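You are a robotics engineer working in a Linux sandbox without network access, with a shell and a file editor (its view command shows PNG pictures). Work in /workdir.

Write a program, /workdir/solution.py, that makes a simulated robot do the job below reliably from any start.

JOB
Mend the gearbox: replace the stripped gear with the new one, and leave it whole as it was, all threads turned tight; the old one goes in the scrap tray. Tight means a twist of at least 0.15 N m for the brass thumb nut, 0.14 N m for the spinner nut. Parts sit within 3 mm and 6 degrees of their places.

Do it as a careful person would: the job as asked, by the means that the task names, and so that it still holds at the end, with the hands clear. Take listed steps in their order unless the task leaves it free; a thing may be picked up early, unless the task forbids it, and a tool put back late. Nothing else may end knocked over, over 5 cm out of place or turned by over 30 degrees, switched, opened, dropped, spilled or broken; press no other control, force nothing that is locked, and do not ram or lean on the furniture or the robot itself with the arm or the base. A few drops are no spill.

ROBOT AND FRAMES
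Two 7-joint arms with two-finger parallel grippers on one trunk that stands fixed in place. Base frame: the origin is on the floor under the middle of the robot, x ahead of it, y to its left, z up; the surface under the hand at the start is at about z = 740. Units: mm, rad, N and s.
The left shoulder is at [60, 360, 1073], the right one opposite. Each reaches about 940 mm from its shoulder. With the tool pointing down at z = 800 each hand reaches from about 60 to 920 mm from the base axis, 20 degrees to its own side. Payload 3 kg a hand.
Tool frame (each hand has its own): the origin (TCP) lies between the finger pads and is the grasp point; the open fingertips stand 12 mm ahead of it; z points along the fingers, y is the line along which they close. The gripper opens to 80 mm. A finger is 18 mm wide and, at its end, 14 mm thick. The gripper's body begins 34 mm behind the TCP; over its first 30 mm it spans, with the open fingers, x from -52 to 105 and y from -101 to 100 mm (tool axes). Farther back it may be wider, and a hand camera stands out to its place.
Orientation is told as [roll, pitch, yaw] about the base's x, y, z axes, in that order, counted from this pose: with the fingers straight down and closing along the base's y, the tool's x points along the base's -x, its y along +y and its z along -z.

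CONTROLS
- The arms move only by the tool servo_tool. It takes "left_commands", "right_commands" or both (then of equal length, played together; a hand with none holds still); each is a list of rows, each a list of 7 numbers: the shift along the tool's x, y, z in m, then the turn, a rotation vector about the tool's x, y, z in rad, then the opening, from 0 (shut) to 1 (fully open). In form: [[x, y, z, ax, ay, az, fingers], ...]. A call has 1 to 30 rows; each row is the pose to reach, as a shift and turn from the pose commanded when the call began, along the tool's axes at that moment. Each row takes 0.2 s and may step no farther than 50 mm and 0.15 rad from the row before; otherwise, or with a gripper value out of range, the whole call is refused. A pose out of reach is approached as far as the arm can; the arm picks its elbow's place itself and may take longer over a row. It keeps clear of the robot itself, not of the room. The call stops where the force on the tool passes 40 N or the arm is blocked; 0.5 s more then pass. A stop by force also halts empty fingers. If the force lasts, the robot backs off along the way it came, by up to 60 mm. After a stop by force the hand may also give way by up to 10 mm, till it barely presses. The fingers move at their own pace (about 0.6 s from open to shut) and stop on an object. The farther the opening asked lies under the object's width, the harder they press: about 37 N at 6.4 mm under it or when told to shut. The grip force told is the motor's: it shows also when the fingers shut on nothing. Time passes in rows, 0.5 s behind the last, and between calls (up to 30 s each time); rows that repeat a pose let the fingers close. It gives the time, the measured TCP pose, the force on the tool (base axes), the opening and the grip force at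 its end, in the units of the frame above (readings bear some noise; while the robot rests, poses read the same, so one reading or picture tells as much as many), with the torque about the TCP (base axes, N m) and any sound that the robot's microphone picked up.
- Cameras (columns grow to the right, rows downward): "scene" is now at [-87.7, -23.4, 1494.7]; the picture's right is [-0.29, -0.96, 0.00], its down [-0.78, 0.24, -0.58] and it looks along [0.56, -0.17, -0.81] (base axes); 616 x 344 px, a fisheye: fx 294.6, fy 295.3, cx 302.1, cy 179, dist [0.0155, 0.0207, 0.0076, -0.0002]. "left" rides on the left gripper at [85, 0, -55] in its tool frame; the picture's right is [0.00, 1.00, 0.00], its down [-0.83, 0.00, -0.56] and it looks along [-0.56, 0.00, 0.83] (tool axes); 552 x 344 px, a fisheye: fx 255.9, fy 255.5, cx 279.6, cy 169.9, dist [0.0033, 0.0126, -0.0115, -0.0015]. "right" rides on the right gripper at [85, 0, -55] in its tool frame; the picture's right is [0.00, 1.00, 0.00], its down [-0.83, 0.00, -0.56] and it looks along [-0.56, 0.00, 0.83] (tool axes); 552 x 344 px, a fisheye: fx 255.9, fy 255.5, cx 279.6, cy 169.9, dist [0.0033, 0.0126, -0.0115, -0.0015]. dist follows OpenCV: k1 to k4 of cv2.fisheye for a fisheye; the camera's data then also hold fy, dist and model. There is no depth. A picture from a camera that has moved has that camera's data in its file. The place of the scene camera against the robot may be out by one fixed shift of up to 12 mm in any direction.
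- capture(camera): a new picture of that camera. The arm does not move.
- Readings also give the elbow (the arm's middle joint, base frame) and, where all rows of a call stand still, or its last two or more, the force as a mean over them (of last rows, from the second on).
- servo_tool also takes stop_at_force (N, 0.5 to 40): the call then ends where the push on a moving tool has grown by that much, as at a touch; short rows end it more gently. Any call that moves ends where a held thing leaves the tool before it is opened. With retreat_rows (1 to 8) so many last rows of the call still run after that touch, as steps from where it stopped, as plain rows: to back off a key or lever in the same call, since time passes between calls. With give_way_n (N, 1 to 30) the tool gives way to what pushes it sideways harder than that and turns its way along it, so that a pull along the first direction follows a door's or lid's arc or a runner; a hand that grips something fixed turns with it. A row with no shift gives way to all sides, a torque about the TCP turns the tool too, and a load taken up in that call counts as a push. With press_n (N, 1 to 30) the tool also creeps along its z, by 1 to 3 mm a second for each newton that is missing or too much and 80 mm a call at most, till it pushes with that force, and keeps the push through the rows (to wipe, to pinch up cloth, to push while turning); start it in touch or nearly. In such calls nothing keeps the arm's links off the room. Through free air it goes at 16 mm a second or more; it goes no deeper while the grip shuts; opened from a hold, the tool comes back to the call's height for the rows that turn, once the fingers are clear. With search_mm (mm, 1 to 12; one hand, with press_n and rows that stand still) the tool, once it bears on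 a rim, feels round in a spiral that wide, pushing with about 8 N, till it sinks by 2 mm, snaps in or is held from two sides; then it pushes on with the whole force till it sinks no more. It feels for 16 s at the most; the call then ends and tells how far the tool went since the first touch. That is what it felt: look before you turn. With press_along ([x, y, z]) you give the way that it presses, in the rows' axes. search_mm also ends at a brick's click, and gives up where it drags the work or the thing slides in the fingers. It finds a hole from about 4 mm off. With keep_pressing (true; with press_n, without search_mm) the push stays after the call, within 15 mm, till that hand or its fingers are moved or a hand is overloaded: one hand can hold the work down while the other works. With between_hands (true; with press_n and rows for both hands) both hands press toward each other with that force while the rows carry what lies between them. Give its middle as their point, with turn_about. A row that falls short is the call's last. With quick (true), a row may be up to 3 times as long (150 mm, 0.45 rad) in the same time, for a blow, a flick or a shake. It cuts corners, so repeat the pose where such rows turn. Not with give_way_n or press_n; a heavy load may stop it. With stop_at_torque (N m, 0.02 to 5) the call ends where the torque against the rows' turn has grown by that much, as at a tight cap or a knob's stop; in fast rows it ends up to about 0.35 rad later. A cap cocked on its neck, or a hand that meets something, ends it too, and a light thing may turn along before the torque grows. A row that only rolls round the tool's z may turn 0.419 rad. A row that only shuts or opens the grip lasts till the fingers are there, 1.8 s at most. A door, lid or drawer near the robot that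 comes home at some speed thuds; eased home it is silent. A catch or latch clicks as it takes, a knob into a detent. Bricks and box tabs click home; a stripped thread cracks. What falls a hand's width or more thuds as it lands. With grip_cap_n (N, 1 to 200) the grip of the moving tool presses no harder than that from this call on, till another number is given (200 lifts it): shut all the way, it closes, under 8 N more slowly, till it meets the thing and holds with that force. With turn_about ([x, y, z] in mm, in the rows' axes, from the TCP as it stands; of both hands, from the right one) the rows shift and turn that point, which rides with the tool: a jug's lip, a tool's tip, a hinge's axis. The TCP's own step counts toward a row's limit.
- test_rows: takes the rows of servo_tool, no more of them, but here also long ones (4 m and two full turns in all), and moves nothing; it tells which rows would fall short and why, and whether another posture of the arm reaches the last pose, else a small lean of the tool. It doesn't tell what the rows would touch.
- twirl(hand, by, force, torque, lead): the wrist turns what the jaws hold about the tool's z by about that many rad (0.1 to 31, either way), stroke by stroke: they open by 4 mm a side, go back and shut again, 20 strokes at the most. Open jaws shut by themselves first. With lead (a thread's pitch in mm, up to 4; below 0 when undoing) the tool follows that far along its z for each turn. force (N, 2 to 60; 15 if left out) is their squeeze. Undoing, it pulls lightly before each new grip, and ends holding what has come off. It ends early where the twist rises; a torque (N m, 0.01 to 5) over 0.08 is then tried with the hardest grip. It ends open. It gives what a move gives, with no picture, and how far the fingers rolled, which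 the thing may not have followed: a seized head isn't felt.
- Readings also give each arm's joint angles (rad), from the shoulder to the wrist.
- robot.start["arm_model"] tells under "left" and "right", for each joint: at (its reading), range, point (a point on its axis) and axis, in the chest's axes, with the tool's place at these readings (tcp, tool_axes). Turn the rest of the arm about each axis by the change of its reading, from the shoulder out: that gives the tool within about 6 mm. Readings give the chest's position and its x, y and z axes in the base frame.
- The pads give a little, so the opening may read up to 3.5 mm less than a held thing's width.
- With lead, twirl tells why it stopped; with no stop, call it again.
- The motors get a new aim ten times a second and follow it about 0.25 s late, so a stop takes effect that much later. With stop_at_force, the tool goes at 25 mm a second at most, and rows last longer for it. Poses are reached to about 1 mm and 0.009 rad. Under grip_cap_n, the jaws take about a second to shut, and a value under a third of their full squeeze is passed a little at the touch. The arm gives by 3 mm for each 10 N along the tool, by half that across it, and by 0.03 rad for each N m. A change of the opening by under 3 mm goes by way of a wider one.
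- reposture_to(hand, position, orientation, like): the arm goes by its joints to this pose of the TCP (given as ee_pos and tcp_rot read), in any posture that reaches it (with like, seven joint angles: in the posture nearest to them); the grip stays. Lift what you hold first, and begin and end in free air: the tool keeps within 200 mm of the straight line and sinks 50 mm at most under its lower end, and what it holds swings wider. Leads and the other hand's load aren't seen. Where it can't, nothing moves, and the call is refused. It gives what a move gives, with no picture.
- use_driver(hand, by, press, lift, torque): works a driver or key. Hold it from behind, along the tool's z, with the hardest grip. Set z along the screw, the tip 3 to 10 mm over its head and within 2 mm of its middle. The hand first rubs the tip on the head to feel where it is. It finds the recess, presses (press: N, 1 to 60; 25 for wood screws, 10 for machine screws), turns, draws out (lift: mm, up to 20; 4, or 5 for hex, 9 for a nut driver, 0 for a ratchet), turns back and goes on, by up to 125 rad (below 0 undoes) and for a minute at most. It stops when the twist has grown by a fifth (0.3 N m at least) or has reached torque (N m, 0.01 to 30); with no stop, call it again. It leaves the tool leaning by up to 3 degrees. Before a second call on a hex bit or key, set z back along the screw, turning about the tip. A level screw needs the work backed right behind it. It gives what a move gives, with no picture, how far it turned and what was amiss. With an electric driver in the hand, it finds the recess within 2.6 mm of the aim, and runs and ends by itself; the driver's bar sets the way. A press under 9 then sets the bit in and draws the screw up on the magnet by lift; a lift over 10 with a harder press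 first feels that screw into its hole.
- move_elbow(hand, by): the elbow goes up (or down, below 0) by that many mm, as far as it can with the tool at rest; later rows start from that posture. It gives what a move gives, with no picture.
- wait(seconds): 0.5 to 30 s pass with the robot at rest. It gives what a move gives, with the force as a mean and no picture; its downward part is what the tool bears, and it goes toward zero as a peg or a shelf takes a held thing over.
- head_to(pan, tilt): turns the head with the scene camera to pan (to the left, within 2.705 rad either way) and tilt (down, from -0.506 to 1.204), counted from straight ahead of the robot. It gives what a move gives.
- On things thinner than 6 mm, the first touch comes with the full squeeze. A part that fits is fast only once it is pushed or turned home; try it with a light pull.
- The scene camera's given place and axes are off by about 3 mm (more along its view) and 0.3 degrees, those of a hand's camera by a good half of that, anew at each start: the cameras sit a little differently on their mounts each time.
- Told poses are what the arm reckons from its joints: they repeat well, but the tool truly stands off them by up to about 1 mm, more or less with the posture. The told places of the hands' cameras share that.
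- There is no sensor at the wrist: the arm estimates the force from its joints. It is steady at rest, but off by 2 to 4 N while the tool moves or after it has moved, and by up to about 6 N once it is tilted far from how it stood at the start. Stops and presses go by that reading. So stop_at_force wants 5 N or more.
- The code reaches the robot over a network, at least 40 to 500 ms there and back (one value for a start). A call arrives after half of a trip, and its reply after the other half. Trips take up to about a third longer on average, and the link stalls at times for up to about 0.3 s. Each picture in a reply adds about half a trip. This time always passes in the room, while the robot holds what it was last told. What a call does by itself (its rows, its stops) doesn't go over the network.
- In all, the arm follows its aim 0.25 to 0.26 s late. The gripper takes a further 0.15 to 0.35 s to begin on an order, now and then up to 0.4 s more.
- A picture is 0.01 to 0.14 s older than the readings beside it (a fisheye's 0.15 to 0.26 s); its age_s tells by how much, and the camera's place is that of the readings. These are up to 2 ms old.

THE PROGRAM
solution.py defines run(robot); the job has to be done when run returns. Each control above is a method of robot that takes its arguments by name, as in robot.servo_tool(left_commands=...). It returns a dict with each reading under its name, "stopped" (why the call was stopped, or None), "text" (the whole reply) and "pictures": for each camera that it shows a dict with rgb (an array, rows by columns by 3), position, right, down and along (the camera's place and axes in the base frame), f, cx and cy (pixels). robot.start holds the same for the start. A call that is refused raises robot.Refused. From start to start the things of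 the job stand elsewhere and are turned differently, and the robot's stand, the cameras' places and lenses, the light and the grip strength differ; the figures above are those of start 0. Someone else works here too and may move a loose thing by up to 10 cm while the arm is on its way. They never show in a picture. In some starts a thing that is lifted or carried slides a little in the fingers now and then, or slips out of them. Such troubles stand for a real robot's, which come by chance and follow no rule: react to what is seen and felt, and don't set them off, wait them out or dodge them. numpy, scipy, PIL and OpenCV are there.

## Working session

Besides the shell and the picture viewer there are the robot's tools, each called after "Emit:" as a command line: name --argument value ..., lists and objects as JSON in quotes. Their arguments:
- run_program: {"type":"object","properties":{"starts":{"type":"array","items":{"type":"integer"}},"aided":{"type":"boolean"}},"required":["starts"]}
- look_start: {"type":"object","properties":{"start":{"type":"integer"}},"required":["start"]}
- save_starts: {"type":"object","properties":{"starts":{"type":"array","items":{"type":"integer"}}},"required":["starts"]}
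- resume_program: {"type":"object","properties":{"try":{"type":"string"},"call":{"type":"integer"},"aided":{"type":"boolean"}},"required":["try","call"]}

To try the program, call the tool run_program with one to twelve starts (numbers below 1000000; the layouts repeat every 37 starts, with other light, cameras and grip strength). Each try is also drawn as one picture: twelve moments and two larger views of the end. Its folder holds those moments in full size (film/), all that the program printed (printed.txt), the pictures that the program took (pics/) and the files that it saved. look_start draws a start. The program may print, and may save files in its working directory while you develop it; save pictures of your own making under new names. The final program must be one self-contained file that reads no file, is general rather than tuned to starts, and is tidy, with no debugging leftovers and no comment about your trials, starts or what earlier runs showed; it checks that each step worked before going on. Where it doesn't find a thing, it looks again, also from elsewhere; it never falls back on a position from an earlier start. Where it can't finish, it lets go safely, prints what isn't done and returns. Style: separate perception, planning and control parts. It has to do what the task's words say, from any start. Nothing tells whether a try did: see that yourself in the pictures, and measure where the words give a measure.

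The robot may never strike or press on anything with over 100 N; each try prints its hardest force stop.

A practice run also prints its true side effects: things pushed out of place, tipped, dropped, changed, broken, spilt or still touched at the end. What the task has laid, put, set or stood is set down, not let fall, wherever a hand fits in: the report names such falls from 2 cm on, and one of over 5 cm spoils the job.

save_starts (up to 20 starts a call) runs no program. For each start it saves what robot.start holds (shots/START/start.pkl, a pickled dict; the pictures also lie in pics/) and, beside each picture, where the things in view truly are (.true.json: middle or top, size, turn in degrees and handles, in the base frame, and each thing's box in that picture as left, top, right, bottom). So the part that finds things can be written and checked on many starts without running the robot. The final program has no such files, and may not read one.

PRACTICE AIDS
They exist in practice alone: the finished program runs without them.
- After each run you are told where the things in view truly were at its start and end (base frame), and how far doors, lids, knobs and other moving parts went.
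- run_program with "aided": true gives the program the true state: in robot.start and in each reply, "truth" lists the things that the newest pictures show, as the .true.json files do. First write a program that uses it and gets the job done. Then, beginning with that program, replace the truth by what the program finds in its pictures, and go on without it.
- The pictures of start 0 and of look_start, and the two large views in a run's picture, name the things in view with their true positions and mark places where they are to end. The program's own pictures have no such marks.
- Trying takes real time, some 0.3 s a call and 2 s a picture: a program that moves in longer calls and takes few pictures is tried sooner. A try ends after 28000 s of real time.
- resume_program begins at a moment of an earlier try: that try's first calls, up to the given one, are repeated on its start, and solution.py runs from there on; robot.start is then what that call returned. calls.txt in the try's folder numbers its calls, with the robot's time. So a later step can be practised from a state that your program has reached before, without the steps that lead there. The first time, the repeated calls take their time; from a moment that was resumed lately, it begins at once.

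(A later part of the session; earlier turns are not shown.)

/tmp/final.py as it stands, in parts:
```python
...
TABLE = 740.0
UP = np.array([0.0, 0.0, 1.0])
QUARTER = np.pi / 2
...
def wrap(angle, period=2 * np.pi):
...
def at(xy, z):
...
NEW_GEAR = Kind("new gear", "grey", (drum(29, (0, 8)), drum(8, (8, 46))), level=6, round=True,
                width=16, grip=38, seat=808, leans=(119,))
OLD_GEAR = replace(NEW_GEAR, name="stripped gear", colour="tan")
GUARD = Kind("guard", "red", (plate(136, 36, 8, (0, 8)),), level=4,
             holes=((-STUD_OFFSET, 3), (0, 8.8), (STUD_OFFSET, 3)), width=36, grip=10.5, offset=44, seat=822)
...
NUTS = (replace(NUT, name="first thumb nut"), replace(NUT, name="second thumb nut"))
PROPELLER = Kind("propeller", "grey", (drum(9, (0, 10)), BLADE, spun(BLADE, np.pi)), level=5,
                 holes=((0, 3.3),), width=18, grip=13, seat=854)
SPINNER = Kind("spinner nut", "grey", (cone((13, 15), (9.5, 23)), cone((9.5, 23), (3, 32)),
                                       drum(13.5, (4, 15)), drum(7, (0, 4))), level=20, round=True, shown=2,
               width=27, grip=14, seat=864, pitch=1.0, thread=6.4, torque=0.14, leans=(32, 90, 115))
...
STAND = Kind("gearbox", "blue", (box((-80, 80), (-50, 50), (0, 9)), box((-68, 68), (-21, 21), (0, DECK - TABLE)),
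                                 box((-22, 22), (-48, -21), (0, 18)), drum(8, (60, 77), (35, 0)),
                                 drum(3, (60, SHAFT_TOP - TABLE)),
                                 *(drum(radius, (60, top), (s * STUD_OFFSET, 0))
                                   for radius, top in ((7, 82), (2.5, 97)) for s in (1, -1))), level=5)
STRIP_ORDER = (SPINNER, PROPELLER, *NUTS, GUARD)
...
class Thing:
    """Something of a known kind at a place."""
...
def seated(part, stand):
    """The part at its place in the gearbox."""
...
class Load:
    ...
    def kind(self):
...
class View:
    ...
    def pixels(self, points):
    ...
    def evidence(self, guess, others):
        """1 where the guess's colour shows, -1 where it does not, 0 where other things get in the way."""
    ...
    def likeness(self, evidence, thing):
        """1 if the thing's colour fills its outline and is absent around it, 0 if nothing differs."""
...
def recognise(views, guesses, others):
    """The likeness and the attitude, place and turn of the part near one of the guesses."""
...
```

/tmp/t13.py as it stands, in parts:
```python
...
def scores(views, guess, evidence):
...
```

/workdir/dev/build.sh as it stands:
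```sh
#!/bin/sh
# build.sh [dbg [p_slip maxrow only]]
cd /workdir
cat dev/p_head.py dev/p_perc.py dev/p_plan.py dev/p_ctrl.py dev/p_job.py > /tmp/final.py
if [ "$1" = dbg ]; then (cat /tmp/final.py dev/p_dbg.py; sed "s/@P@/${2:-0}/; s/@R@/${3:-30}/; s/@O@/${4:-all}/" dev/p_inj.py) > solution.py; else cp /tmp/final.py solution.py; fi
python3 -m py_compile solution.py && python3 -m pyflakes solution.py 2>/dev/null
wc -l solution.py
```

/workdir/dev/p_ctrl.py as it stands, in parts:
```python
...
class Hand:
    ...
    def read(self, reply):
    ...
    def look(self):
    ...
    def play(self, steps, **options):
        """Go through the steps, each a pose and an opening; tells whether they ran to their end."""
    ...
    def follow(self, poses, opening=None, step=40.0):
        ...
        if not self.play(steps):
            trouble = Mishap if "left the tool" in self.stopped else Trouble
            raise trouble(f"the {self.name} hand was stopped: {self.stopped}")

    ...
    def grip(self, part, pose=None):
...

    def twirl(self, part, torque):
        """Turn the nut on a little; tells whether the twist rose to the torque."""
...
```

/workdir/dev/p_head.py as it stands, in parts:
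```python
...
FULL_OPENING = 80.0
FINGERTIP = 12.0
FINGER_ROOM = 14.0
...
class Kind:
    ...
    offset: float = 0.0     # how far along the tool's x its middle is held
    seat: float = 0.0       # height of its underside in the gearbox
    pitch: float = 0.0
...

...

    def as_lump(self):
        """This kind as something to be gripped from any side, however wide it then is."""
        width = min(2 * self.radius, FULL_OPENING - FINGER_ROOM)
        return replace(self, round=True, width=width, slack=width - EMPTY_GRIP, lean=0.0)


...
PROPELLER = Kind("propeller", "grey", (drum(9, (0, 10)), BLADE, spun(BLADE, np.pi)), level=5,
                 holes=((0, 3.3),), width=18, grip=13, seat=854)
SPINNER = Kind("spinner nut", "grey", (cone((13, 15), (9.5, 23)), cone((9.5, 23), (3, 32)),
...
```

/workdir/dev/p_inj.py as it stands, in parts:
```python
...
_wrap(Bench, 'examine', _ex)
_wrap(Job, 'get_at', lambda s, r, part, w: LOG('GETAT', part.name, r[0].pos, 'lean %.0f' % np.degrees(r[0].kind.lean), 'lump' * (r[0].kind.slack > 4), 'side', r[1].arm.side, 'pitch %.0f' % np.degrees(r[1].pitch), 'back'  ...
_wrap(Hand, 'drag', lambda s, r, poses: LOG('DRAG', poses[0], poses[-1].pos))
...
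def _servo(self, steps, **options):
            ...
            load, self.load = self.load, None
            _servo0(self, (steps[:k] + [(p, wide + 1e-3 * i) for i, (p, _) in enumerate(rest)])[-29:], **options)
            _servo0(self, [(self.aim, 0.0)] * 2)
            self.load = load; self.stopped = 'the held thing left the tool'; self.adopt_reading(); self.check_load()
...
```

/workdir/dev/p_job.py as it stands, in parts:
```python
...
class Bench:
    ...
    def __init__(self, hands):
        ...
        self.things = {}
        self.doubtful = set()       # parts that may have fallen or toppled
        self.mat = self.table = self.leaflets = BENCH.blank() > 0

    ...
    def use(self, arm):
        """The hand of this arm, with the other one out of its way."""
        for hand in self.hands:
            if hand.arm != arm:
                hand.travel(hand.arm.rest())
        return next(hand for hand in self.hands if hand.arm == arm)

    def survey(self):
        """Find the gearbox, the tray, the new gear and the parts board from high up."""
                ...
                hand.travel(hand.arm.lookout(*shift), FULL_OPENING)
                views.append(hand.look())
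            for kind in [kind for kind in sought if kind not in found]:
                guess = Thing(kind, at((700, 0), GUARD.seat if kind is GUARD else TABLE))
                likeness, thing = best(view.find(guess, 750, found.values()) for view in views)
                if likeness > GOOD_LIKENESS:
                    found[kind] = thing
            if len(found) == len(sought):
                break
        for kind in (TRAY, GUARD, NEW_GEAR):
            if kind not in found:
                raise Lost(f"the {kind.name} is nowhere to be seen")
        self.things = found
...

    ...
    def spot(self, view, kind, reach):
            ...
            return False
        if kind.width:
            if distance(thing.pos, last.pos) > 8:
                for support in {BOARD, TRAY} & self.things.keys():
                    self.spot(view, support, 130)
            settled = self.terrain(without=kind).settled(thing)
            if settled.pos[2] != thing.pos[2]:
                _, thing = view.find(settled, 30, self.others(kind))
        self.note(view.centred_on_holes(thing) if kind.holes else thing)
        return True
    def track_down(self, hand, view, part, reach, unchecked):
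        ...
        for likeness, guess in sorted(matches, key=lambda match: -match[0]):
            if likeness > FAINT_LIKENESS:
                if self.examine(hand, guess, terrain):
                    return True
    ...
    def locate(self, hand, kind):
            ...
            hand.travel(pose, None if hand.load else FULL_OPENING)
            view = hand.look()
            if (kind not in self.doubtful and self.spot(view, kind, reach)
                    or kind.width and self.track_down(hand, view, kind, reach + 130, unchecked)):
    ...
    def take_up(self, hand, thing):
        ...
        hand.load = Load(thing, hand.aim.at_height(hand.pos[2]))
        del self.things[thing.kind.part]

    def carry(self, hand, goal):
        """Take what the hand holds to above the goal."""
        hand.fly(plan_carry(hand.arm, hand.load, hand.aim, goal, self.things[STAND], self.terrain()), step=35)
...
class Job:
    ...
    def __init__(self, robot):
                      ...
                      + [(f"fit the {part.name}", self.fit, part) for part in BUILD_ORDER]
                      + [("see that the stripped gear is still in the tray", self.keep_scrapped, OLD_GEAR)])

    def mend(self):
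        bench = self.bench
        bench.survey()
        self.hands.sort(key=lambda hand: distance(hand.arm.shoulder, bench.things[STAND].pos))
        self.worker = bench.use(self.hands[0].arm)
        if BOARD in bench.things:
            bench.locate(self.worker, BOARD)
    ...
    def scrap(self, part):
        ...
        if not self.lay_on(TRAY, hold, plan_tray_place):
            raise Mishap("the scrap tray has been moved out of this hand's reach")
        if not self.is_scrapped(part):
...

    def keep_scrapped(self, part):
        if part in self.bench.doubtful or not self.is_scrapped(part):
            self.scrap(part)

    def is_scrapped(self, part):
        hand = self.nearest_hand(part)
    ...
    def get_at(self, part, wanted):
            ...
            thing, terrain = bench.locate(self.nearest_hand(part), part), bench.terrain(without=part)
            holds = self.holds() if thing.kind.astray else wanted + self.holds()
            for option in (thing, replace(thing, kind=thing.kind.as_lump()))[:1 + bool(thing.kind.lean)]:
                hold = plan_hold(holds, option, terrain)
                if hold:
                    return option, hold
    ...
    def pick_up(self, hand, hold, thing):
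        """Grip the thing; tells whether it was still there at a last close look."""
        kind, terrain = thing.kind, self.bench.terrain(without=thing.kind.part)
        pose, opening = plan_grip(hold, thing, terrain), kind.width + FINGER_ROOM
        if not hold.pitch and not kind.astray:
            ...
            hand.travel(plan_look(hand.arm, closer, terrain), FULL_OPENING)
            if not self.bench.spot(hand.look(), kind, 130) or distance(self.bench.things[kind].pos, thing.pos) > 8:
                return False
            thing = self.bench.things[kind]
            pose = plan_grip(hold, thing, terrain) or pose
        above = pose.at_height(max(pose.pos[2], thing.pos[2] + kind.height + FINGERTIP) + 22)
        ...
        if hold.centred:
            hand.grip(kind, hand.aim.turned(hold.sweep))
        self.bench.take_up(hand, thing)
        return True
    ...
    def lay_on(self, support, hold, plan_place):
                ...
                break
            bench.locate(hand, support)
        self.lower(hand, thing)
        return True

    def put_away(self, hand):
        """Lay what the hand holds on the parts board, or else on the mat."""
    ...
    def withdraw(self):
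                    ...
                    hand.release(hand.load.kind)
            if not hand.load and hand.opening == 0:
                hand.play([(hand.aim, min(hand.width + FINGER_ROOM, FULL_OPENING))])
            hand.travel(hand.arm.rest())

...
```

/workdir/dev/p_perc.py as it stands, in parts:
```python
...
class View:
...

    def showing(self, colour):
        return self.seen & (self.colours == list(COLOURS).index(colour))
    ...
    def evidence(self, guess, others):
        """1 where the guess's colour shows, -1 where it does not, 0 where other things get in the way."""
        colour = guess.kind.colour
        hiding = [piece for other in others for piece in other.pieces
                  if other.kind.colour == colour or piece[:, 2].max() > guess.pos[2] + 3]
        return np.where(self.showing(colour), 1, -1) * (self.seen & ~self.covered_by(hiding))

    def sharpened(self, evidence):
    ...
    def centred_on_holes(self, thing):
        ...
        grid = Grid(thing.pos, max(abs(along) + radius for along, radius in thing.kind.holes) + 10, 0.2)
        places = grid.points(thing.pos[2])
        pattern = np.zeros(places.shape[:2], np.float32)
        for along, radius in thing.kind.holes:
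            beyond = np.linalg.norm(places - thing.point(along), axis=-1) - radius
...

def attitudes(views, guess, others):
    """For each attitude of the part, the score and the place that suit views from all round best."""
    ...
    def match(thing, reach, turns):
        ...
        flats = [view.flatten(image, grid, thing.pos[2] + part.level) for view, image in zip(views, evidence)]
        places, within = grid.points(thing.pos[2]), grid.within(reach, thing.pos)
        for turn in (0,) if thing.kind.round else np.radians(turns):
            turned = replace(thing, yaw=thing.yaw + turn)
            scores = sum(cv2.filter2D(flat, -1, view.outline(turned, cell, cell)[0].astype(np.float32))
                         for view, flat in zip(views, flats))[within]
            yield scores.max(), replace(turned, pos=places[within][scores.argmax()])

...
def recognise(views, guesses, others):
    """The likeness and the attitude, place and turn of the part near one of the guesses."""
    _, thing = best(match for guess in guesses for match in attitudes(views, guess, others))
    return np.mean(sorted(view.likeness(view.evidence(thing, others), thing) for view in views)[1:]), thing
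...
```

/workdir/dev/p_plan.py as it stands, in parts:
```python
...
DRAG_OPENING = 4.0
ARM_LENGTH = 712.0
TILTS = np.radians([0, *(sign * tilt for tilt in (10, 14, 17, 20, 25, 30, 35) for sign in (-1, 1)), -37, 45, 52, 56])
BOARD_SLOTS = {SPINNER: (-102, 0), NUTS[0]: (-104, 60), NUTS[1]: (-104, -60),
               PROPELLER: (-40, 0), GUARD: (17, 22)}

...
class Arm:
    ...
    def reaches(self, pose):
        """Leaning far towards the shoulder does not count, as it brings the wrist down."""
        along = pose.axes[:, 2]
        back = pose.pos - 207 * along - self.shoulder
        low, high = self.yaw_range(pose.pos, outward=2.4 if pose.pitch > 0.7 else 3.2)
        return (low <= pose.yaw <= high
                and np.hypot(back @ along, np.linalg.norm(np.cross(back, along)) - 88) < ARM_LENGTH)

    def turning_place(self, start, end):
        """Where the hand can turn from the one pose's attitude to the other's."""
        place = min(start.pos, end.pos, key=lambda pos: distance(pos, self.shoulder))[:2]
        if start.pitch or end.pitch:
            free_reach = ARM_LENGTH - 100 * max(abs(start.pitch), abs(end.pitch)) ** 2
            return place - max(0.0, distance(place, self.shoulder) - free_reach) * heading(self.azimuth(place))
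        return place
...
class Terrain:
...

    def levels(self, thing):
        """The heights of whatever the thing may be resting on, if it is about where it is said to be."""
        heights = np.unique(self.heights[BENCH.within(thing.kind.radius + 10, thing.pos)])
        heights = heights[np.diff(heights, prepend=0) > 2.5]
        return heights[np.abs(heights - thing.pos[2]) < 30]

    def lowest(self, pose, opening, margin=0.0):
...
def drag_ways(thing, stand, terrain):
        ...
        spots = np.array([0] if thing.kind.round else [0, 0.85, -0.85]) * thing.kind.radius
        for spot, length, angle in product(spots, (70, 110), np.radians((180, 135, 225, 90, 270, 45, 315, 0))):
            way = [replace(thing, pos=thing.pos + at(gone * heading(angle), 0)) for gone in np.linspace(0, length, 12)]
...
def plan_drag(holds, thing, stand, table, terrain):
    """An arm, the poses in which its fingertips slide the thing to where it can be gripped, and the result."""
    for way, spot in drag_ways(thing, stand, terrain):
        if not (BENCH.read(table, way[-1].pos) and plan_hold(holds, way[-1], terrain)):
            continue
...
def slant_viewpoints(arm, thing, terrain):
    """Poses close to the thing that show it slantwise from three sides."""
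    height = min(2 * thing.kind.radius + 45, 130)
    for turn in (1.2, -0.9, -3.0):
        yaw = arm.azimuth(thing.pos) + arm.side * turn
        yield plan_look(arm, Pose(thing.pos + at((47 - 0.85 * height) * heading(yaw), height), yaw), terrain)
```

View /workdir/v/b.png

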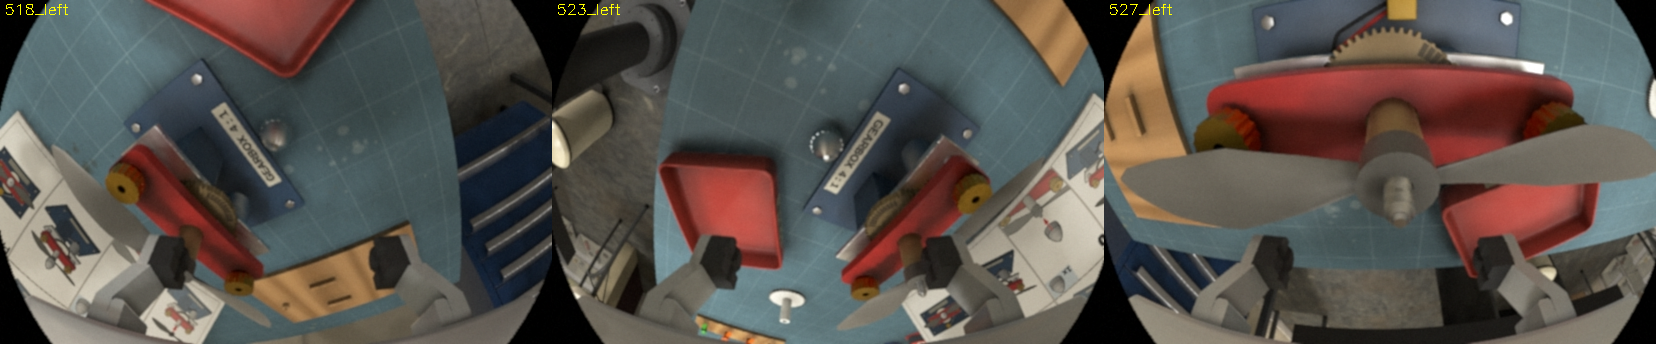

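View /workdir/v/a.png

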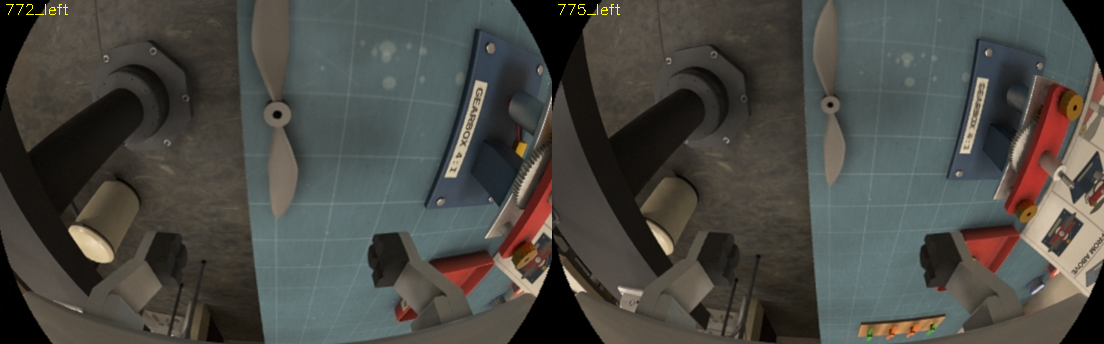

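```bash
cd /workdir; cat > /tmp/t20.py <<'E'
import sys; sys.path.insert(0,'/workdir/dev')
from triples import *
def world(m,skip):
    T=m['truth']; 
    return T
tr=triples('/workdir/runs/019_start10')
print([(t['name'],t.get('centre'),t.get('yaw')) for t in tr[0][0][1][1]['truth']])
stand=Thing(STAND,at((750,250),TABLE),QUARTER)
others=[stand]+[seated(p,stand) for p in (*STRIP_ORDER[1:],OLD_GEAR)]
rows=[]
for i in (0,6,32,36):
    t,cam,pts=tr[i]; V=views(t,cam); c=np.array([684,249,756.])
    g=Thing(SPINNER,at(c,TABLE))
    lk,th=recognise(V,[g],others)
    print(i,round(lk,2),np.degrees(th.kind.lean),th.pos,[round(v.likeness(v.evidence(g,others),g),2) for v in V],[round(v.likeness(v.evidence(g,[]),g),2) for v in V],[p[0] for p in pts])
    row=[]
    for v in V:
        u=v.pixels(c).round().astype(int); S=3;R=40
        a=v.picture['rgb'][...,::-1]; b=PAL[v.colours]; b[v.evidence(g,others)==0]//=3
        for im in (a,b):
            im=cv2.copyMakeBorder(np.ascontiguousarray(im),150,150,150,150,cv2.BORDER_CONSTANT)
            cr=cv2.resize(im[u[1]-R+150:u[1]+R+150,u[0]-R+150:u[0]+R+150],None,fx=S,fy=S,interpolation=cv2.INTER_CUBIC if im is not b else cv2.INTER_NEAREST)
            if len(row)%2:
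                for p in g.pieces:
                    h=cv2.convexHull(((v.pixels(p)-u+R+0.5)*S).astype(np.float32)); cv2.polylines(cr,[np.round(h).astype(np.int32)],True,(0,255,0),1,cv2.LINE_AA)
            row.append(cr)
    rows.append(np.hstack(row))
cv2.imwrite('/workdir/v/a.png',np.vstack(rows))
E
python3 /tmp/t20.py
```

```text
[('new gear', [764.0, -35.0, 763.0], -43.0), ('gear guard', [750.0, 250.0, 826.0], -90.0), ('slow flyer propeller', [750.0, 250.0, 859.0], -90.0), ('brass thumb nut', [750.0, 306.0, 837.0], -90.0), ('brass thumb nut', [750.0, 194.0, 837.0], -90.0), ('spinner nut', [684.0, 249.0, 756.0], 70.0), ('stripped gear', [750.0, 250.0, 831.0], -90.0), ('scrap tray', None, 115.0), ('scrap tray', [629.0, 121.0, 754.0], 115.0), ('drive parts board', [730.0, 515.0, 752.0], -90.0), ('leaflet', [1019.0, 262.0, 873.0], -88.0), ('quad propeller', [656.0, -310.0, 763.0], -90.0)]
0 0.71 90.0 [693.6 248.4 740. ] [0.78, 0.85, 0.0] [0.71, 0.71, 0.0] [array([672.4, 235.9, 869.5]), array([672.9, 261. , 887.3]), array([694.2, 247. , 853.1])]
6 0.74 90.0 [693.  249.6 740. ] [0.84, 0.85, 0.0] [0.73, 0.74, 0.0] [array([673.9, 239.9, 887.3]), array([673.7, 263.7, 886.9]), array([694.7, 250.6, 853.2])]
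32 0.73 90.0 [693.6 249.6 740. ] [0.82, 0.84, 0.0] [0.73, 0.71, 0.0] [array([677.5, 243.2, 886.5]), array([677.8, 267.1, 887.9]), array([699.4, 254. , 853. ])]
36 0.7 90.0 [693. 249. 740.] [0.74, 0.83, 0.0] [0.66, 0.69, 0.47] [array([662.8, 234.5, 859.4]), array([663.8, 259.9, 869.8]), array([684.6, 245.8, 853.2])]
```

View /workdir/v/a.png

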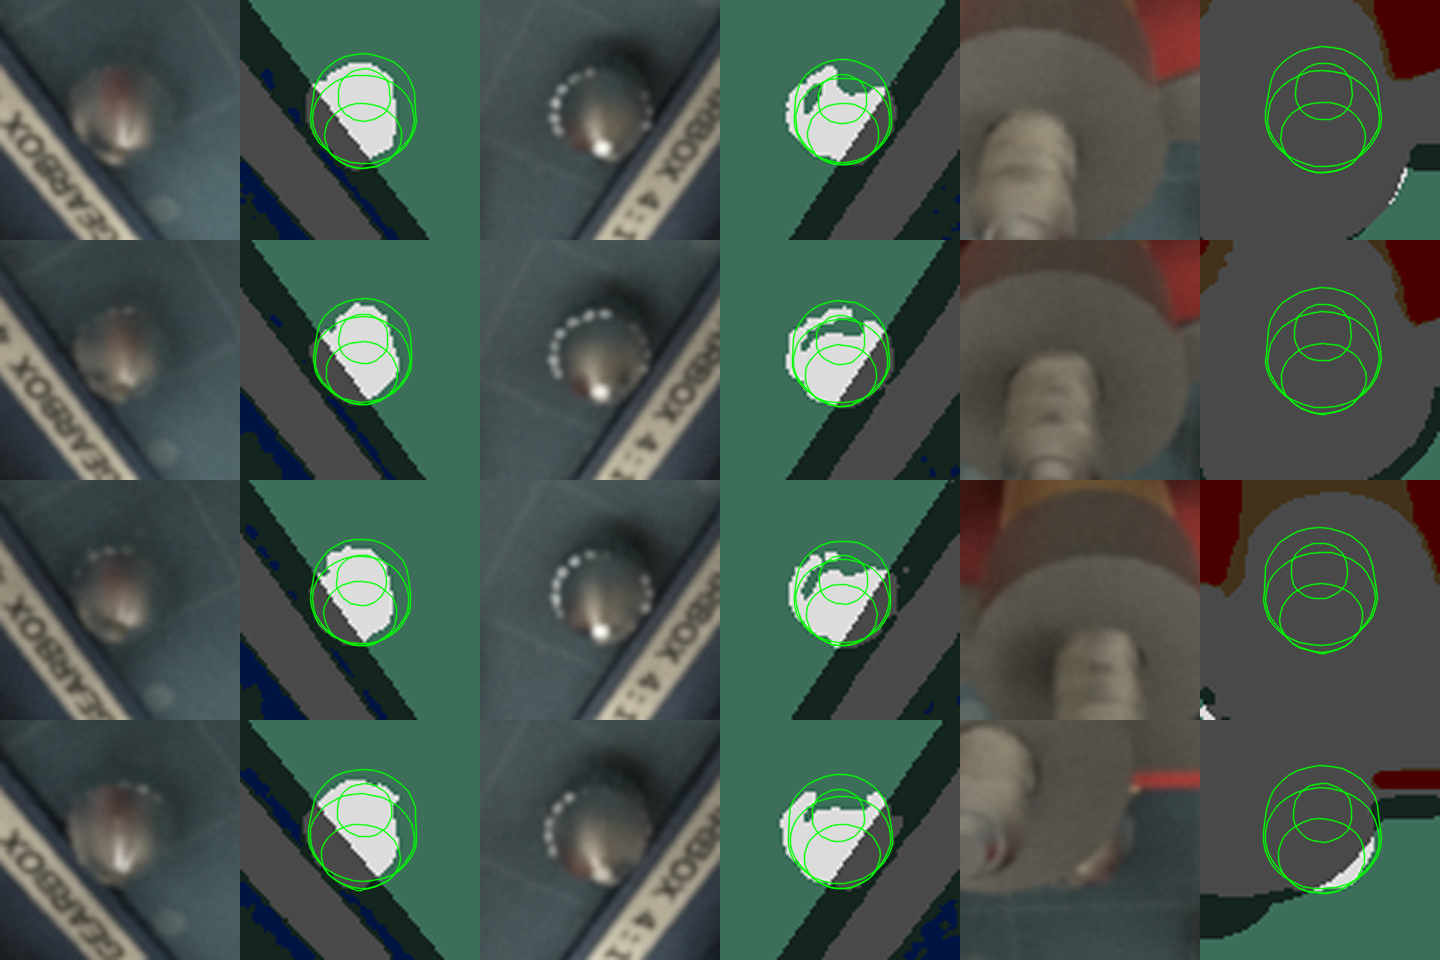

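```bash
cd /workdir; cp -r dev dev_019; cd dev; cat ed.py; cat > /tmp/ed1.py <<'E'
from ed import sub
# ---- model
sub('p_head.py','''    def as_lump(self):
        """This kind as something to be gripped from any side, however wide it then is."""
        width = min(2 * self.radius, FULL_OPENING - FINGER_ROOM)
        return replace(self, round=True, width=width, slack=width - EMPTY_GRIP, lean=0.0)
''','''    def makeshifts(self):
        """This kind as something to be gripped from any side: by the top of its hub, or all over."""
        if self.hub:
            yield replace(self, round=True, grip=self.height - self.hub + FINGERTIP, astray=self.part)
        if self.lean:
            width = min(2 * self.radius, FULL_OPENING - FINGER_ROOM)
            yield replace(self, round=True, width=width, slack=width - EMPTY_GRIP, lean=0.0)
''')
sub('p_head.py','''    seat: float = 0.0 ''','''    hub: float = 0.0        # height of a round top that can be gripped from any side
    seat: float = 0.0 ''')
sub('p_head.py','width=18, grip=13, seat=854)','width=18, grip=13, hub=4, seat=854)')
# ---- perception
sub('p_perc.py','''    def showing(self, colour):''','''    def confine(self, table):
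        """Count whatever is seen beyond the table as unseen."""
        rim = max(cv2.findContours(table.astype(np.uint8), cv2.RETR_EXTERNAL, cv2.CHAIN_APPROX_NONE)[0], key=len)
        rim = self.pixels(prism(BENCH.corner + BENCH.cell * rim[:, 0], (TABLE,)))
        self.seen &= cv2.fillPoly(np.zeros(self.seen.shape, np.uint8), [np.round(rim).astype(np.int32)], 1) > 0

    def showing(self, colour):''')
sub('p_perc.py','''        colour = guess.kind.colour
        hiding = [piece for other in others for piece in other.pieces
                  if other.kind.colour == colour or piece[:, 2].max() > guess.pos[2] + 3]
        return np.where(self.showing(colour), 1, -1) * (self.seen & ~self.covered_by(hiding))
''','''        colour, z = guess.kind.colour, guess.pos[2] + guess.kind.level
        alike = [piece for other in others for piece in other.pieces
                 if other.kind.colour == colour or piece[:, 2].max() > guess.pos[2] + 3]
        hiding = [np.maximum(piece, (-np.inf, -np.inf, z)) for piece in alike if piece[:, 2].max() > z]
        return np.where(self.showing(colour), ~self.covered_by(alike), -1) * (self.seen & ~self.covered_by(hiding))
''')
sub('p_perc.py','def attitudes(views, guess, others):','def attitudes(views, guess, allowed, others):')
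sub('p_perc.py','''        places, within = grid.points(thing.pos[2]), grid.within(reach, thing.pos)
        for turn''','''        places = grid.points(thing.pos[2])
        within = grid.within(reach, thing.pos) & BENCH.read(allowed, places)
        for turn''')
sub('p_perc.py','''                         for view, flat in zip(views, flats))[within]
            yield scores.max(), replace(turned, pos=places[within][scores.argmax()])''','''                         for view, flat in zip(views, flats)) + np.where(within, 0, -np.inf)
            yield scores.max(), replace(turned, pos=places.reshape(-1, 3)[scores.argmax()])''')
sub('p_perc.py','''    """The likeness and the attitude, place and turn of the part near one of the guesses."""
    _, thing = best(match for guess in guesses for match in attitudes(views, guess, others))''','''    """The likeness and the pose of the part near one of the guesses, each with where it may lie."""
    _, thing = best(match for guess, allowed in guesses for match in attitudes(views, guess, allowed, others))''')
# ---- planning
sub('p_plan.py','ARM_LENGTH = 712.0\n','ARM_LENGTH = 712.0\nUPPER_ARM, FOREARM = 326.6, 392.8\nWRIST_BACKBEND = 0.24\n')
sub('p_plan.py','''        """Leaning far towards the shoulder does not count, as it brings the wrist down."""
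        along = pose.axes[:, 2]
        back = pose.pos - 207 * along - self.shoulder
        low, high = self.yaw_range(pose.pos, outward=2.4 if pose.pitch > 0.7 else 3.2)
        return (low <= pose.yaw <= high
                and np.hypot(back @ along, np.linalg.norm(np.cross(back, along)) - 88) < ARM_LENGTH)
''','''        """Leaning far towards the shoulder does not count, as it brings the wrist down."""
        along = pose.axes[:, 2]
        back = pose.pos - 207 * along - self.shoulder
        aside = back - (back @ along) * along
        wrist = back - 88 * aside / np.linalg.norm(aside)
        span = np.linalg.norm(wrist)
        low, high = self.yaw_range(pose.pos, outward=2.4 if pose.pitch > 0.7 else 3.2)
        if span > ARM_LENGTH or not low <= pose.yaw <= high:
            return False
        bend = np.arccos((FOREARM ** 2 + span ** 2 - UPPER_ARM ** 2) / (2 * FOREARM * span))
        tool_outward = np.arctan2(along[:2] @ heading(self.azimuth(pose.pos)), -along[2])
        return tool_outward < np.arccos(-wrist[2] / span) - bend + WRIST_BACKBEND
''')
sub('p_plan.py','''    def levels(self, thing):
        """The heights of whatever the thing may be resting on, if it is about where it is said to be."""
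        heights = np.unique(self.heights[BENCH.within(thing.kind.radius + 10, thing.pos)])
        heights = heights[np.diff(heights, prepend=0) > 2.5]
        return heights[np.abs(heights - thing.pos[2]) < 30]
''','''    def ledges(self, thing):
        """The thing at each height near it on which it may be resting, with where there is room for it."""
        levels = np.unique(self.heights[BENCH.within(thing.kind.radius + 10, thing.pos)])
        solid = cv2.morphologyEx(self.heights, cv2.MORPH_OPEN, disc(2))     # all but pins and thin walls
        for z in levels[(np.diff(levels, prepend=0) > 2.5) & (np.abs(levels - thing.pos[2]) < 30)]:
            borne = grown(np.abs(self.heights - z) < 3, 0.6 * thing.kind.radius)
            yield replace(thing, pos=at(thing.pos, z)), borne & ~grown(solid > z + 3, 0.35 * thing.kind.width)

    def hides(self, thing, eye):
        line = np.linspace(thing.point(0, up=thing.kind.height), eye, 60)[6:]
        return (BENCH.read(self.heights, line) > line[:, 2]).any()
''')
sub('p_plan.py','(70, 110), np.radians','(40, 70, 110), np.radians')
sub('p_plan.py','''    for way, spot in drag_ways(thing, stand, terrain):
        if not (BENCH.read(table, way[-1].pos) and''','''    near_edge = grown(~table, 40)
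    for way, spot in drag_ways(thing, stand, terrain):
        if BENCH.read(near_edge, way[-1].pos) or not (''')
sub('p_plan.py','or not ( plan_hold(holds, way[-1], terrain)):','or not plan_hold(holds, way[-1], terrain):')
sub('p_plan.py','''    height = min(2 * thing.kind.radius + 45, 130)
    for turn in (1.2, -0.9, -3.0):
        yaw = arm.azimuth(thing.pos) + arm.side * turn
        yield plan_look(arm, Pose(thing.pos + at((47 - 0.85 * height) * heading(yaw), height), yaw), terrain)
''','''    height = min(2 * thing.kind.radius + 45, 130)
    poses = [plan_look(arm, Pose(thing.pos + at((47 - 0.85 * height) * heading(yaw), height), yaw), terrain)
             for yaw in arm.azimuth(thing.pos) + arm.side * np.array([1.2, -0.9, -3.0, 0.15, -1.95])]
    return sorted(poses, key=lambda pose: terrain.hides(thing, pose.to_base(CAMERA_PLACE)))[:3]
''')
# ---- control
sub('p_ctrl.py','''            trouble = Mishap if "left the tool" in self.stopped else Trouble
            raise trouble(f"the {self.name} hand was stopped: {self.stopped}")''','''            raise Mishap(f"the {self.name} hand was stopped: {self.stopped}")''')
sub('p_ctrl.py','''    def twirl(self, part, torque):''','''    def unclasp(self):
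        """Let go of anything that the fingers are shut on without carrying it."""
        if not self.load and self.opening == 0:
            self.play([(self.aim, min(self.width + FINGER_ROOM, FULL_OPENING))])

    def twirl(self, part, torque):''')
# ---- job
sub('p_job.py','self.doubtful = set()       # parts that may have fallen or toppled','self.doubtful = set()       # parts that may have fallen or toppled since they were last held')
sub('p_job.py','''    def survey(self):''','''    def look(self, hand):
        view = hand.look()
        view.confine(self.table)
        return view

    def survey(self):''')
sub('p_job.py','''        if kind.width:
            if distance(thing.pos, last.pos) > 8:
                for support in {BOARD, TRAY} & self.things.keys():
                    self.spot(view, support, 130)
            settled = self.terrain(without=kind).settled(thing)
            if settled.pos[2] != thing.pos[2]:
                _, thing = view.find(settled, 30, self.others(kind))
''','''        if kind.width and distance(thing.pos, last.pos) > 8:
            supports = {BOARD, TRAY} & self.things.keys()
            for support in supports:
                self.spot(view, support, 130)
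            settled = Terrain(map(self.things.get, supports), BENCH.blank()).settled(thing)
            _, thing = view.find(settled, 30, self.others(kind))
''')
sub('p_job.py','''            if likeness > FAINT_LIKENESS:
                if self.examine''','''            if likeness > FAINT_LIKENESS and BENCH.read(unchecked, guess.pos):
                if self.examine''')
sub('p_job.py','''            views.append(hand.look())
        guesses = [replace(guess, pos=at(guess.pos, z)) for z in terrain.levels(guess)]
        likeness, thing = recognise(views, guesses or [guess], self.others(part))
        if likeness < FAIR_LIKENESS:
            return False
        if thing.kind.lean or thing.pos[2] > TABLE + 20:
            thing = replace(thing, kind=replace(thing.kind, astray=part))
            self.doubtful.add(part)
        else:
            self.doubtful.discard(part)
        self.note(thing)''','''            views.append(self.look(hand))
        likeness, thing = recognise(views, [*terrain.ledges(guess)] or [(guess, self.table)], self.others(part))
        if likeness < FAIR_LIKENESS:
            return False
        if thing.pos[2] > TABLE + 20:
            thing = replace(thing, kind=replace(thing.kind, astray=part))
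        self.doubtful.add(part)
        self.note(thing)''')
sub('p_job.py','''            view = hand.look()
            if (kind not in''','''            view = self.look(hand)
            if (kind not in''')
sub('p_job.py','''        del self.things[thing.kind.part]
''','''        del self.things[thing.kind.part]
        if not thing.kind.astray:
            self.doubtful.discard(thing.kind)
''')
sub('p_job.py','''                for hand in self.hands:
                    if hand.load:
                        self.put_away(hand)
                return step(part)''','''                for hand in self.hands:
                    hand.unclasp()
                    if hand.load:
                        self.put_away(hand)
                return step(part)''')
sub('p_job.py','''                      + [("see that the stripped gear is still in the tray", self.keep_scrapped, OLD_GEAR)])''','''                      + [("see that the stripped gear is still in the tray", self.scrap, OLD_GEAR)])''')
sub('p_job.py','''        bench = self.bench
        tray, terrain = bench.locate(self.nearest_hand(TRAY), TRAY), bench.terrain(without=part)
''','''        bench = self.bench
        if part not in self.gearbox.mounted and self.is_scrapped(part):
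            return
        tray, terrain = bench.locate(self.nearest_hand(TRAY), TRAY), bench.terrain(without=part)
''')
sub('p_job.py','''            raise Mishap("the scrap tray has been moved out of this hand's reach")''','''            raise Mishap("the scrap tray is no longer where this hand can get at it")''')
sub('p_job.py','''    def keep_scrapped(self, part):
        if part in self.bench.doubtful or not self.is_scrapped(part):
            self.scrap(part)

''','')
sub('p_job.py','''            holds = self.holds() if thing.kind.astray else wanted + self.holds()
            for option in (thing, replace(thing, kind=thing.kind.as_lump()))[:1 + bool(thing.kind.lean)]:
                hold = plan_hold(holds, option, terrain)
                if hold:''','''            for option in (replace(thing, kind=kind) for kind in (thing.kind, *thing.kind.makeshifts())):
                hold = plan_hold(self.holds() if option.kind.astray else wanted + self.holds(), option, terrain)
                if hold:''')
sub('p_job.py','''        kind, terrain = thing.kind, self.bench.terrain(without=thing.kind.part)
''','''        bench, kind, terrain = self.bench, thing.kind, self.bench.terrain(without=thing.kind.part)
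''')
sub('p_job.py','''            if not self.bench.spot(hand.look(), kind, 130) or distance(self.bench.things[kind].pos, thing.pos) > 8:
                return False
            thing = self.bench.things[kind]
''','''            examined = kind in bench.doubtful
            if not bench.spot(bench.look(hand), kind, 8 if examined else 130) and not examined:
                bench.doubtful.add(kind)
                return False
            if distance(bench.things[kind].pos, thing.pos) > 8 and not examined:
                return False
            thing = bench.things[kind]
''')
sub('p_job.py','''            hand.grip(kind, hand.aim.turned(hold.sweep))
        self.bench.take_up''','''            hand.grip(kind, hand.aim.turned(hold.sweep))
        bench.take_up''')
sub('p_job.py','''            bench.locate(hand, support)
        self.lower''','''            try:
                bench.locate(hand, support)
            except Lost:
                return False
        self.lower''')
sub('p_job.py','''            if not hand.load and hand.opening == 0:
                hand.play([(hand.aim, min(hand.width + FINGER_ROOM, FULL_OPENING))])
''','''            hand.unclasp()
''')
E
python3 /tmp/ed1.py 2>&1 || (cd /workdir/dev; PYTHONPATH=. python3 /tmp/ed1.py); cd ..; sh dev/build.sh
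```

```text
def sub(f,a,b):
    f='/workdir/dev/'+f; s=open(f).read(); assert s.count(a)==1,(f,s.count(a),a); open(f,'w').write(s.replace(a,b))
Traceback (most recent call last):
  File "/tmp/ed1.py", line 1, in <module>
    from ed import sub
ModuleNotFoundError: No module named 'ed'
1639 solution.py
```

```bash
cd /workdir; cat > /tmp/ed2.py <<'E'
import sys; sys.path.insert(0,'/workdir/dev')
from ed import sub
sub('p_inj.py',"'lump' * (r[0].kind.slack > 4)","'lump' * bool(r[0].kind.slack > 4 or r[0].kind.hub and r[0].kind.round)")
sub('p_inj.py',"""            _servo0(self, (steps[:k] + [(p, wide + 1e-3 * i) for i, (p, _) in enumerate(rest)])[-29:], **options)
""","""            if k > 22: _servo0(self, steps[:k - 10], **options)
            _servo0(self, steps[(k - 10) * (k > 22):k] + [(p, wide + 1e-3 * i) for i, (p, _) in enumerate(rest)], **options)
""")
E
python3 /tmp/ed2.py
cat > dev/evalex.py <<'E'
# evalex.py runs... : redo every logged EXAMINE offline and compare with the truth
import sys,re; sys.path.insert(0,'/workdir/dev')
from triples import *
KEY={'first':NUTS[0],'second':NUTS[1],'spinner':SPINNER,'new':NEW_GEAR,'stripped':OLD_GEAR,'guard':GUARD,'propeller':PROPELLER}
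TN={'new gear':NEW_GEAR,'gear guard':GUARD,'slow flyer propeller':PROPELLER,'brass thumb nut':NUTS[0],'spinner nut':SPINNER,'stripped gear':OLD_GEAR,'scrap tray':TRAY,'drive parts board':BOARD}
def world(d):
    M=[json.loads(l) for l in open(d+'/meta.jsonl')]
    g=next(t for m in M for t in m.get('truth',[]) if t['name']=='gear guard')
    stand=Thing(STAND,at(g['centre'],TABLE),QUARTER+wrap(np.radians(g['yaw'])-QUARTER,np.pi))
    return M,stand
def things_at(M,time):
    seen={}
    for m in M:
        if m['time']>time: break
        T=[t for t in m.get('truth',[]) if t['name'] in TN and 'centre' in t]
        for n in {t['name'] for t in T}:
            L=[t for t in T if t['name']==n]
            if n!='brass thumb nut' or len(L)==2 or n not in seen: seen[n]=L
            else:
                old=sorted(seen[n],key=lambda t:distance(t['centre'],L[0]['centre']))[1:]; seen[n]=L+old
    return [t for L in seen.values() for t in L]
def as_thing(t):
    k=TN[t['name']]; return Thing(k,np.array(t['centre'],float)-UP*(k.height/2),np.radians(t['yaw']))
def cases(d):
    M,stand=world(d)
    E=[l for l in open(d+'/log.txt') if ' EXAMINE ' in l]
    for i,(l,(tr,cam,pts)) in enumerate(zip(E,triples(d))):
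        part=KEY[l.split()[2]]; g=np.array(re.search(r'\[([^\]]*)\]',l).group(1).split(),float)
        T=things_at(M,tr[2][1]['time']); name=[n for n,k in TN.items() if k is (NUTS[0] if part in NUTS else part)][0]
        me=min([t for t in T if t['name']==name],key=lambda t:distance(t['centre'],g))
        rest=[stand]+[as_thing(t) for t in T if t is not me]
        yield i,l,part,g,me,rest,tr,cam
if __name__=='__main__':
  for d in sys.argv[1:]:
    for i,l,part,g,me,rest,tr,cam in cases(d):
        real=distance(me['centre'],g)<30
        if part is PROPELLER or part is GUARD: yaw=np.radians(me['yaw']+4)
        else: yaw=0
        guess=Thing(part,g,yaw); terrain=Terrain(rest,BENCH.blank())
        others=[t for t in rest if t.kind.width or t.kind is STAND or (t.kind,part)==(TRAY,GUARD)]
        V=views(tr,cam); table=(BENCH.points(0)[...,0]>520)&(BENCH.points(0)[...,0]<895)
        for v in V: v.confine(table)
        lk,th=recognise(V,[*terrain.ledges(guess)] or [(guess,table)],others)
        c=np.vstack(th.pieces); c=(c.min(0)+c.max(0))/2
        was=re.search(r'\] (True|False)',l).group(1); wl=re.search(r'lean (\d+)',l)
        bad=(real and (lk<FAIR_LIKENESS or distance(c,me['centre'])>5 or abs(np.degrees(th.kind.lean)-me['tilt'])>15)) or (not real and lk>=FAIR_LIKENESS)
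        print('BAD ' if bad else 'ok  ',d[5:],i,part.name,'real' if real else 'false','was',was,wl and wl.group(1),'| lk %.2f lean %.0f'%(lk,np.degrees(th.kind.lean)),c.round(),'z',th.pos[2],'| true',me['centre'],me['tilt'],flush=True)
E
(python3 dev/evalex.py runs/019_start{0,1,3,4,6,7} > /tmp/ex_a.txt 2>&1 &) ; python3 dev/evalex.py runs/019_start{9,10,11,14,15,16} > /tmp/ex_b.txt 2>&1; sleep 20; cat /tmp/ex_[ab].txt | wc -l; cat /tmp/ex_[ab].txt | grep -v '^ok' | cut -c1-170
```

```text
141
BAD  019_start0 0 spinner nut real was True 32 | lk 0.88 lean 32 [672. 159. 756.] z 740.0 | true [669.0, 157.0, 751.0] 115
BAD  019_start1 0 spinner nut real was True 115 | lk 0.93 lean 115 [623. 342. 755.] z 740.0 | true [627.0, 338.0, 751.0] 115
BAD  019_start1 1 spinner nut real was True 115 | lk 0.95 lean 115 [616. 250. 755.] z 740.0 | true [621.0, 254.0, 751.0] 115
BAD  019_start1 4 first thumb nut real was True 0 | lk 0.79 lean 90 [623. 560. 752.] z 740.0 | true [622.0, 561.0, 756.0] 0
BAD  019_start1 17 guard real was False None | lk 0.12 lean 0 [708. 234. 753.] z 749.0 | true [717.0, 263.0, 766.0] 90
BAD  019_start1 18 guard real was False None | lk 0.20 lean 0 [715. 272. 811.] z 807.0 | true [717.0, 263.0, 766.0] 90
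BAD  019_start1 19 guard real was False None | lk 0.25 lean 0 [712. 272. 811.] z 807.0 | true [717.0, 263.0, 766.0] 90
BAD  019_start4 3 first thumb nut real was True 0 | lk 0.84 lean 90 [625. 526. 752.] z 740.0 | true [625.0, 526.0, 756.0] 0
BAD  019_start6 1 second thumb nut real was True 0 | lk 0.74 lean 90 [624. 354. 752.] z 740.0 | true [624.0, 354.0, 756.0] 0
BAD  019_start7 5 first thumb nut real was True 0 | lk 0.85 lean 90 [624. 436. 752.] z 740.0 | true [623.0, 435.0, 756.0] 0
BAD  019_start10 0 spinner nut real was False None | lk 0.46 lean 90 [693. 249. 762.] z 749.0 | true [684.0, 249.0, 756.0] 0
BAD  019_start10 6 spinner nut real was False None | lk 0.46 lean 90 [694. 249. 762.] z 749.0 | true [684.0, 249.0, 756.0] 0
BAD  019_start10 11 spinner nut false was False None | lk 0.58 lean 32 [673. 240. 756.] z 740.0 | true [684.0, 249.0, 756.0] 0
BAD  019_start10 14 spinner nut real was False None | lk 0.23 lean 32 [679. 213. 827.] z 811.0 | true [684.0, 249.0, 756.0] 0
BAD  019_start10 32 spinner nut real was False None | lk 0.47 lean 90 [695. 249. 762.] z 749.0 | true [684.0, 249.0, 756.0] 0
BAD  019_start11 0 spinner nut real was True 0 | lk 0.70 lean 32 [617. 464. 756.] z 740.0 | true [624.0, 465.0, 765.0] 0
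BAD  019_start14 0 spinner nut real was True 0 | lk 0.73 lean 32 [619. 416. 756.] z 740.0 | true [627.0, 416.0, 765.0] 0
BAD  019_start15 1 first thumb nut real was True 0 | lk 0.77 lean 90 [624. 554. 752.] z 740.0 | true [624.0, 554.0, 756.0] 0
BAD  019_start15 5 spinner nut real was True 0 | lk 0.69 lean 32 [617. 509. 756.] z 740.0 | true [624.0, 512.0, 765.0] 0
BAD  019_start16 4 stripped gear real was True 119 | lk 0.81 lean 119 [653. -12. 775.] z 748.0 | true [647.0, -18.0, 761.0] 109
BAD  019_start16 12 second thumb nut real was True 90 | lk 0.77 lean 90 [683.  70. 752.] z 740.0 | true [684.0, 70.0, 747.0] 0
BAD  019_start16 15 propeller real was True 0 | lk 0.80 lean 0 [672.  99. 745.] z 740.0 | true [672.0, 100.0, 745.0] 180
BAD  019_start16 16 propeller real was True 0 | lk 0.84 lean 0 [665.  99. 745.] z 740.0 | true [665.0, 99.0, 745.0] 180
BAD  019_start16 17 propeller real was True 0 | lk 0.83 lean 0 [654.  98. 745.] z 740.0 | true [654.0, 99.0, 745.0] 180
```

```bash
cd /workdir; python3 - <<'E'
import re
s=open('dev/evalex.py').read()
s=s.replace("np.radians(t['yaw']))\ndef cases","np.radians(t['yaw']+90*(k is BOARD)))\ndef centre(th):\n    A=np.vstack(th.kind.part.pieces); A=np.c_[A,np.ones(len(A))]; return np.array([0,0,th.kind.part.height/2,1])@np.linalg.lstsq(A,np.vstack(th.pieces),rcond=None)[0]\ndef cases")
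s=s.replace("c=np.vstack(th.pieces); c=(c.min(0)+c.max(0))/2","c=centre(th)")
open('dev/evalex.py','w').write(s)
E
python3 - <<'E'
import json
M=[json.loads(l) for l in open('/workdir/runs/019_start10/meta.jsonl')]
print([t for t in M[0]['truth'] if 'tray' in t['name'] or 'board' in t['name']])
E
(python3 dev/evalex.py runs/019_start{0,1,3,4,6,7} > /tmp/ex_a.txt 2>&1 &) ; python3 dev/evalex.py runs/019_start{9,10,11,14,15,16} > /tmp/ex_b.txt 2>&1; sleep 10; cat /tmp/ex_[ab].txt | wc -l; cat /tmp/ex_[ab].txt | grep -v '^ok' | cut -c1-170
```

```text
[{'name': 'scrap tray', 'top': [629.0, 121.0, 744.0], 'size': [144.0, 114.0], 'yaw': 115.0}, {'name': 'scrap tray', 'centre': [629.0, 121.0, 754.0], 'size': [150.0, 120.0, 28.0], 'yaw': 115.0, 'tilt': 0, 'foot_top_z': [740.0, 768.0]}]
141
BAD  019_start0 0 spinner nut real was True 32 | lk 0.88 lean 32 [669. 158. 757.] z 740.0 | true [669.0, 157.0, 751.0] 115
BAD  019_start1 17 guard real was False None | lk 0.12 lean 0 [708. 234. 753.] z 749.0 | true [717.0, 263.0, 766.0] 90
BAD  019_start1 18 guard real was False None | lk 0.20 lean 0 [715. 272. 811.] z 807.0 | true [717.0, 263.0, 766.0] 90
BAD  019_start1 19 guard real was False None | lk 0.25 lean 0 [712. 272. 811.] z 807.0 | true [717.0, 263.0, 766.0] 90
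BAD  019_start10 0 spinner nut real was False None | lk 0.46 lean 90 [693. 249. 763.] z 749.0 | true [684.0, 249.0, 756.0] 0
BAD  019_start10 6 spinner nut real was False None | lk 0.46 lean 90 [694. 249. 763.] z 749.0 | true [684.0, 249.0, 756.0] 0
BAD  019_start10 11 spinner nut false was False None | lk 0.58 lean 32 [675. 242. 757.] z 740.0 | true [684.0, 249.0, 756.0] 0
BAD  019_start10 14 spinner nut real was False None | lk 0.23 lean 32 [678. 210. 828.] z 811.0 | true [684.0, 249.0, 756.0] 0
BAD  019_start10 32 spinner nut real was False None | lk 0.47 lean 90 [695. 249. 763.] z 749.0 | true [684.0, 249.0, 756.0] 0
BAD  019_start16 12 second thumb nut real was True 90 | lk 0.77 lean 90 [683.  70. 752.] z 740.0 | true [684.0, 70.0, 747.0] 0
BAD  019_start16 15 propeller real was True 0 | lk 0.80 lean 0 [672.  99. 745.] z 740.0 | true [672.0, 100.0, 745.0] 180
BAD  019_start16 16 propeller real was True 0 | lk 0.84 lean 0 [665.  99. 745.] z 740.0 | true [665.0, 99.0, 745.0] 180
BAD  019_start16 17 propeller real was True 0 | lk 0.83 lean 0 [654.  98. 745.] z 740.0 | true [654.0, 99.0, 745.0] 180
```

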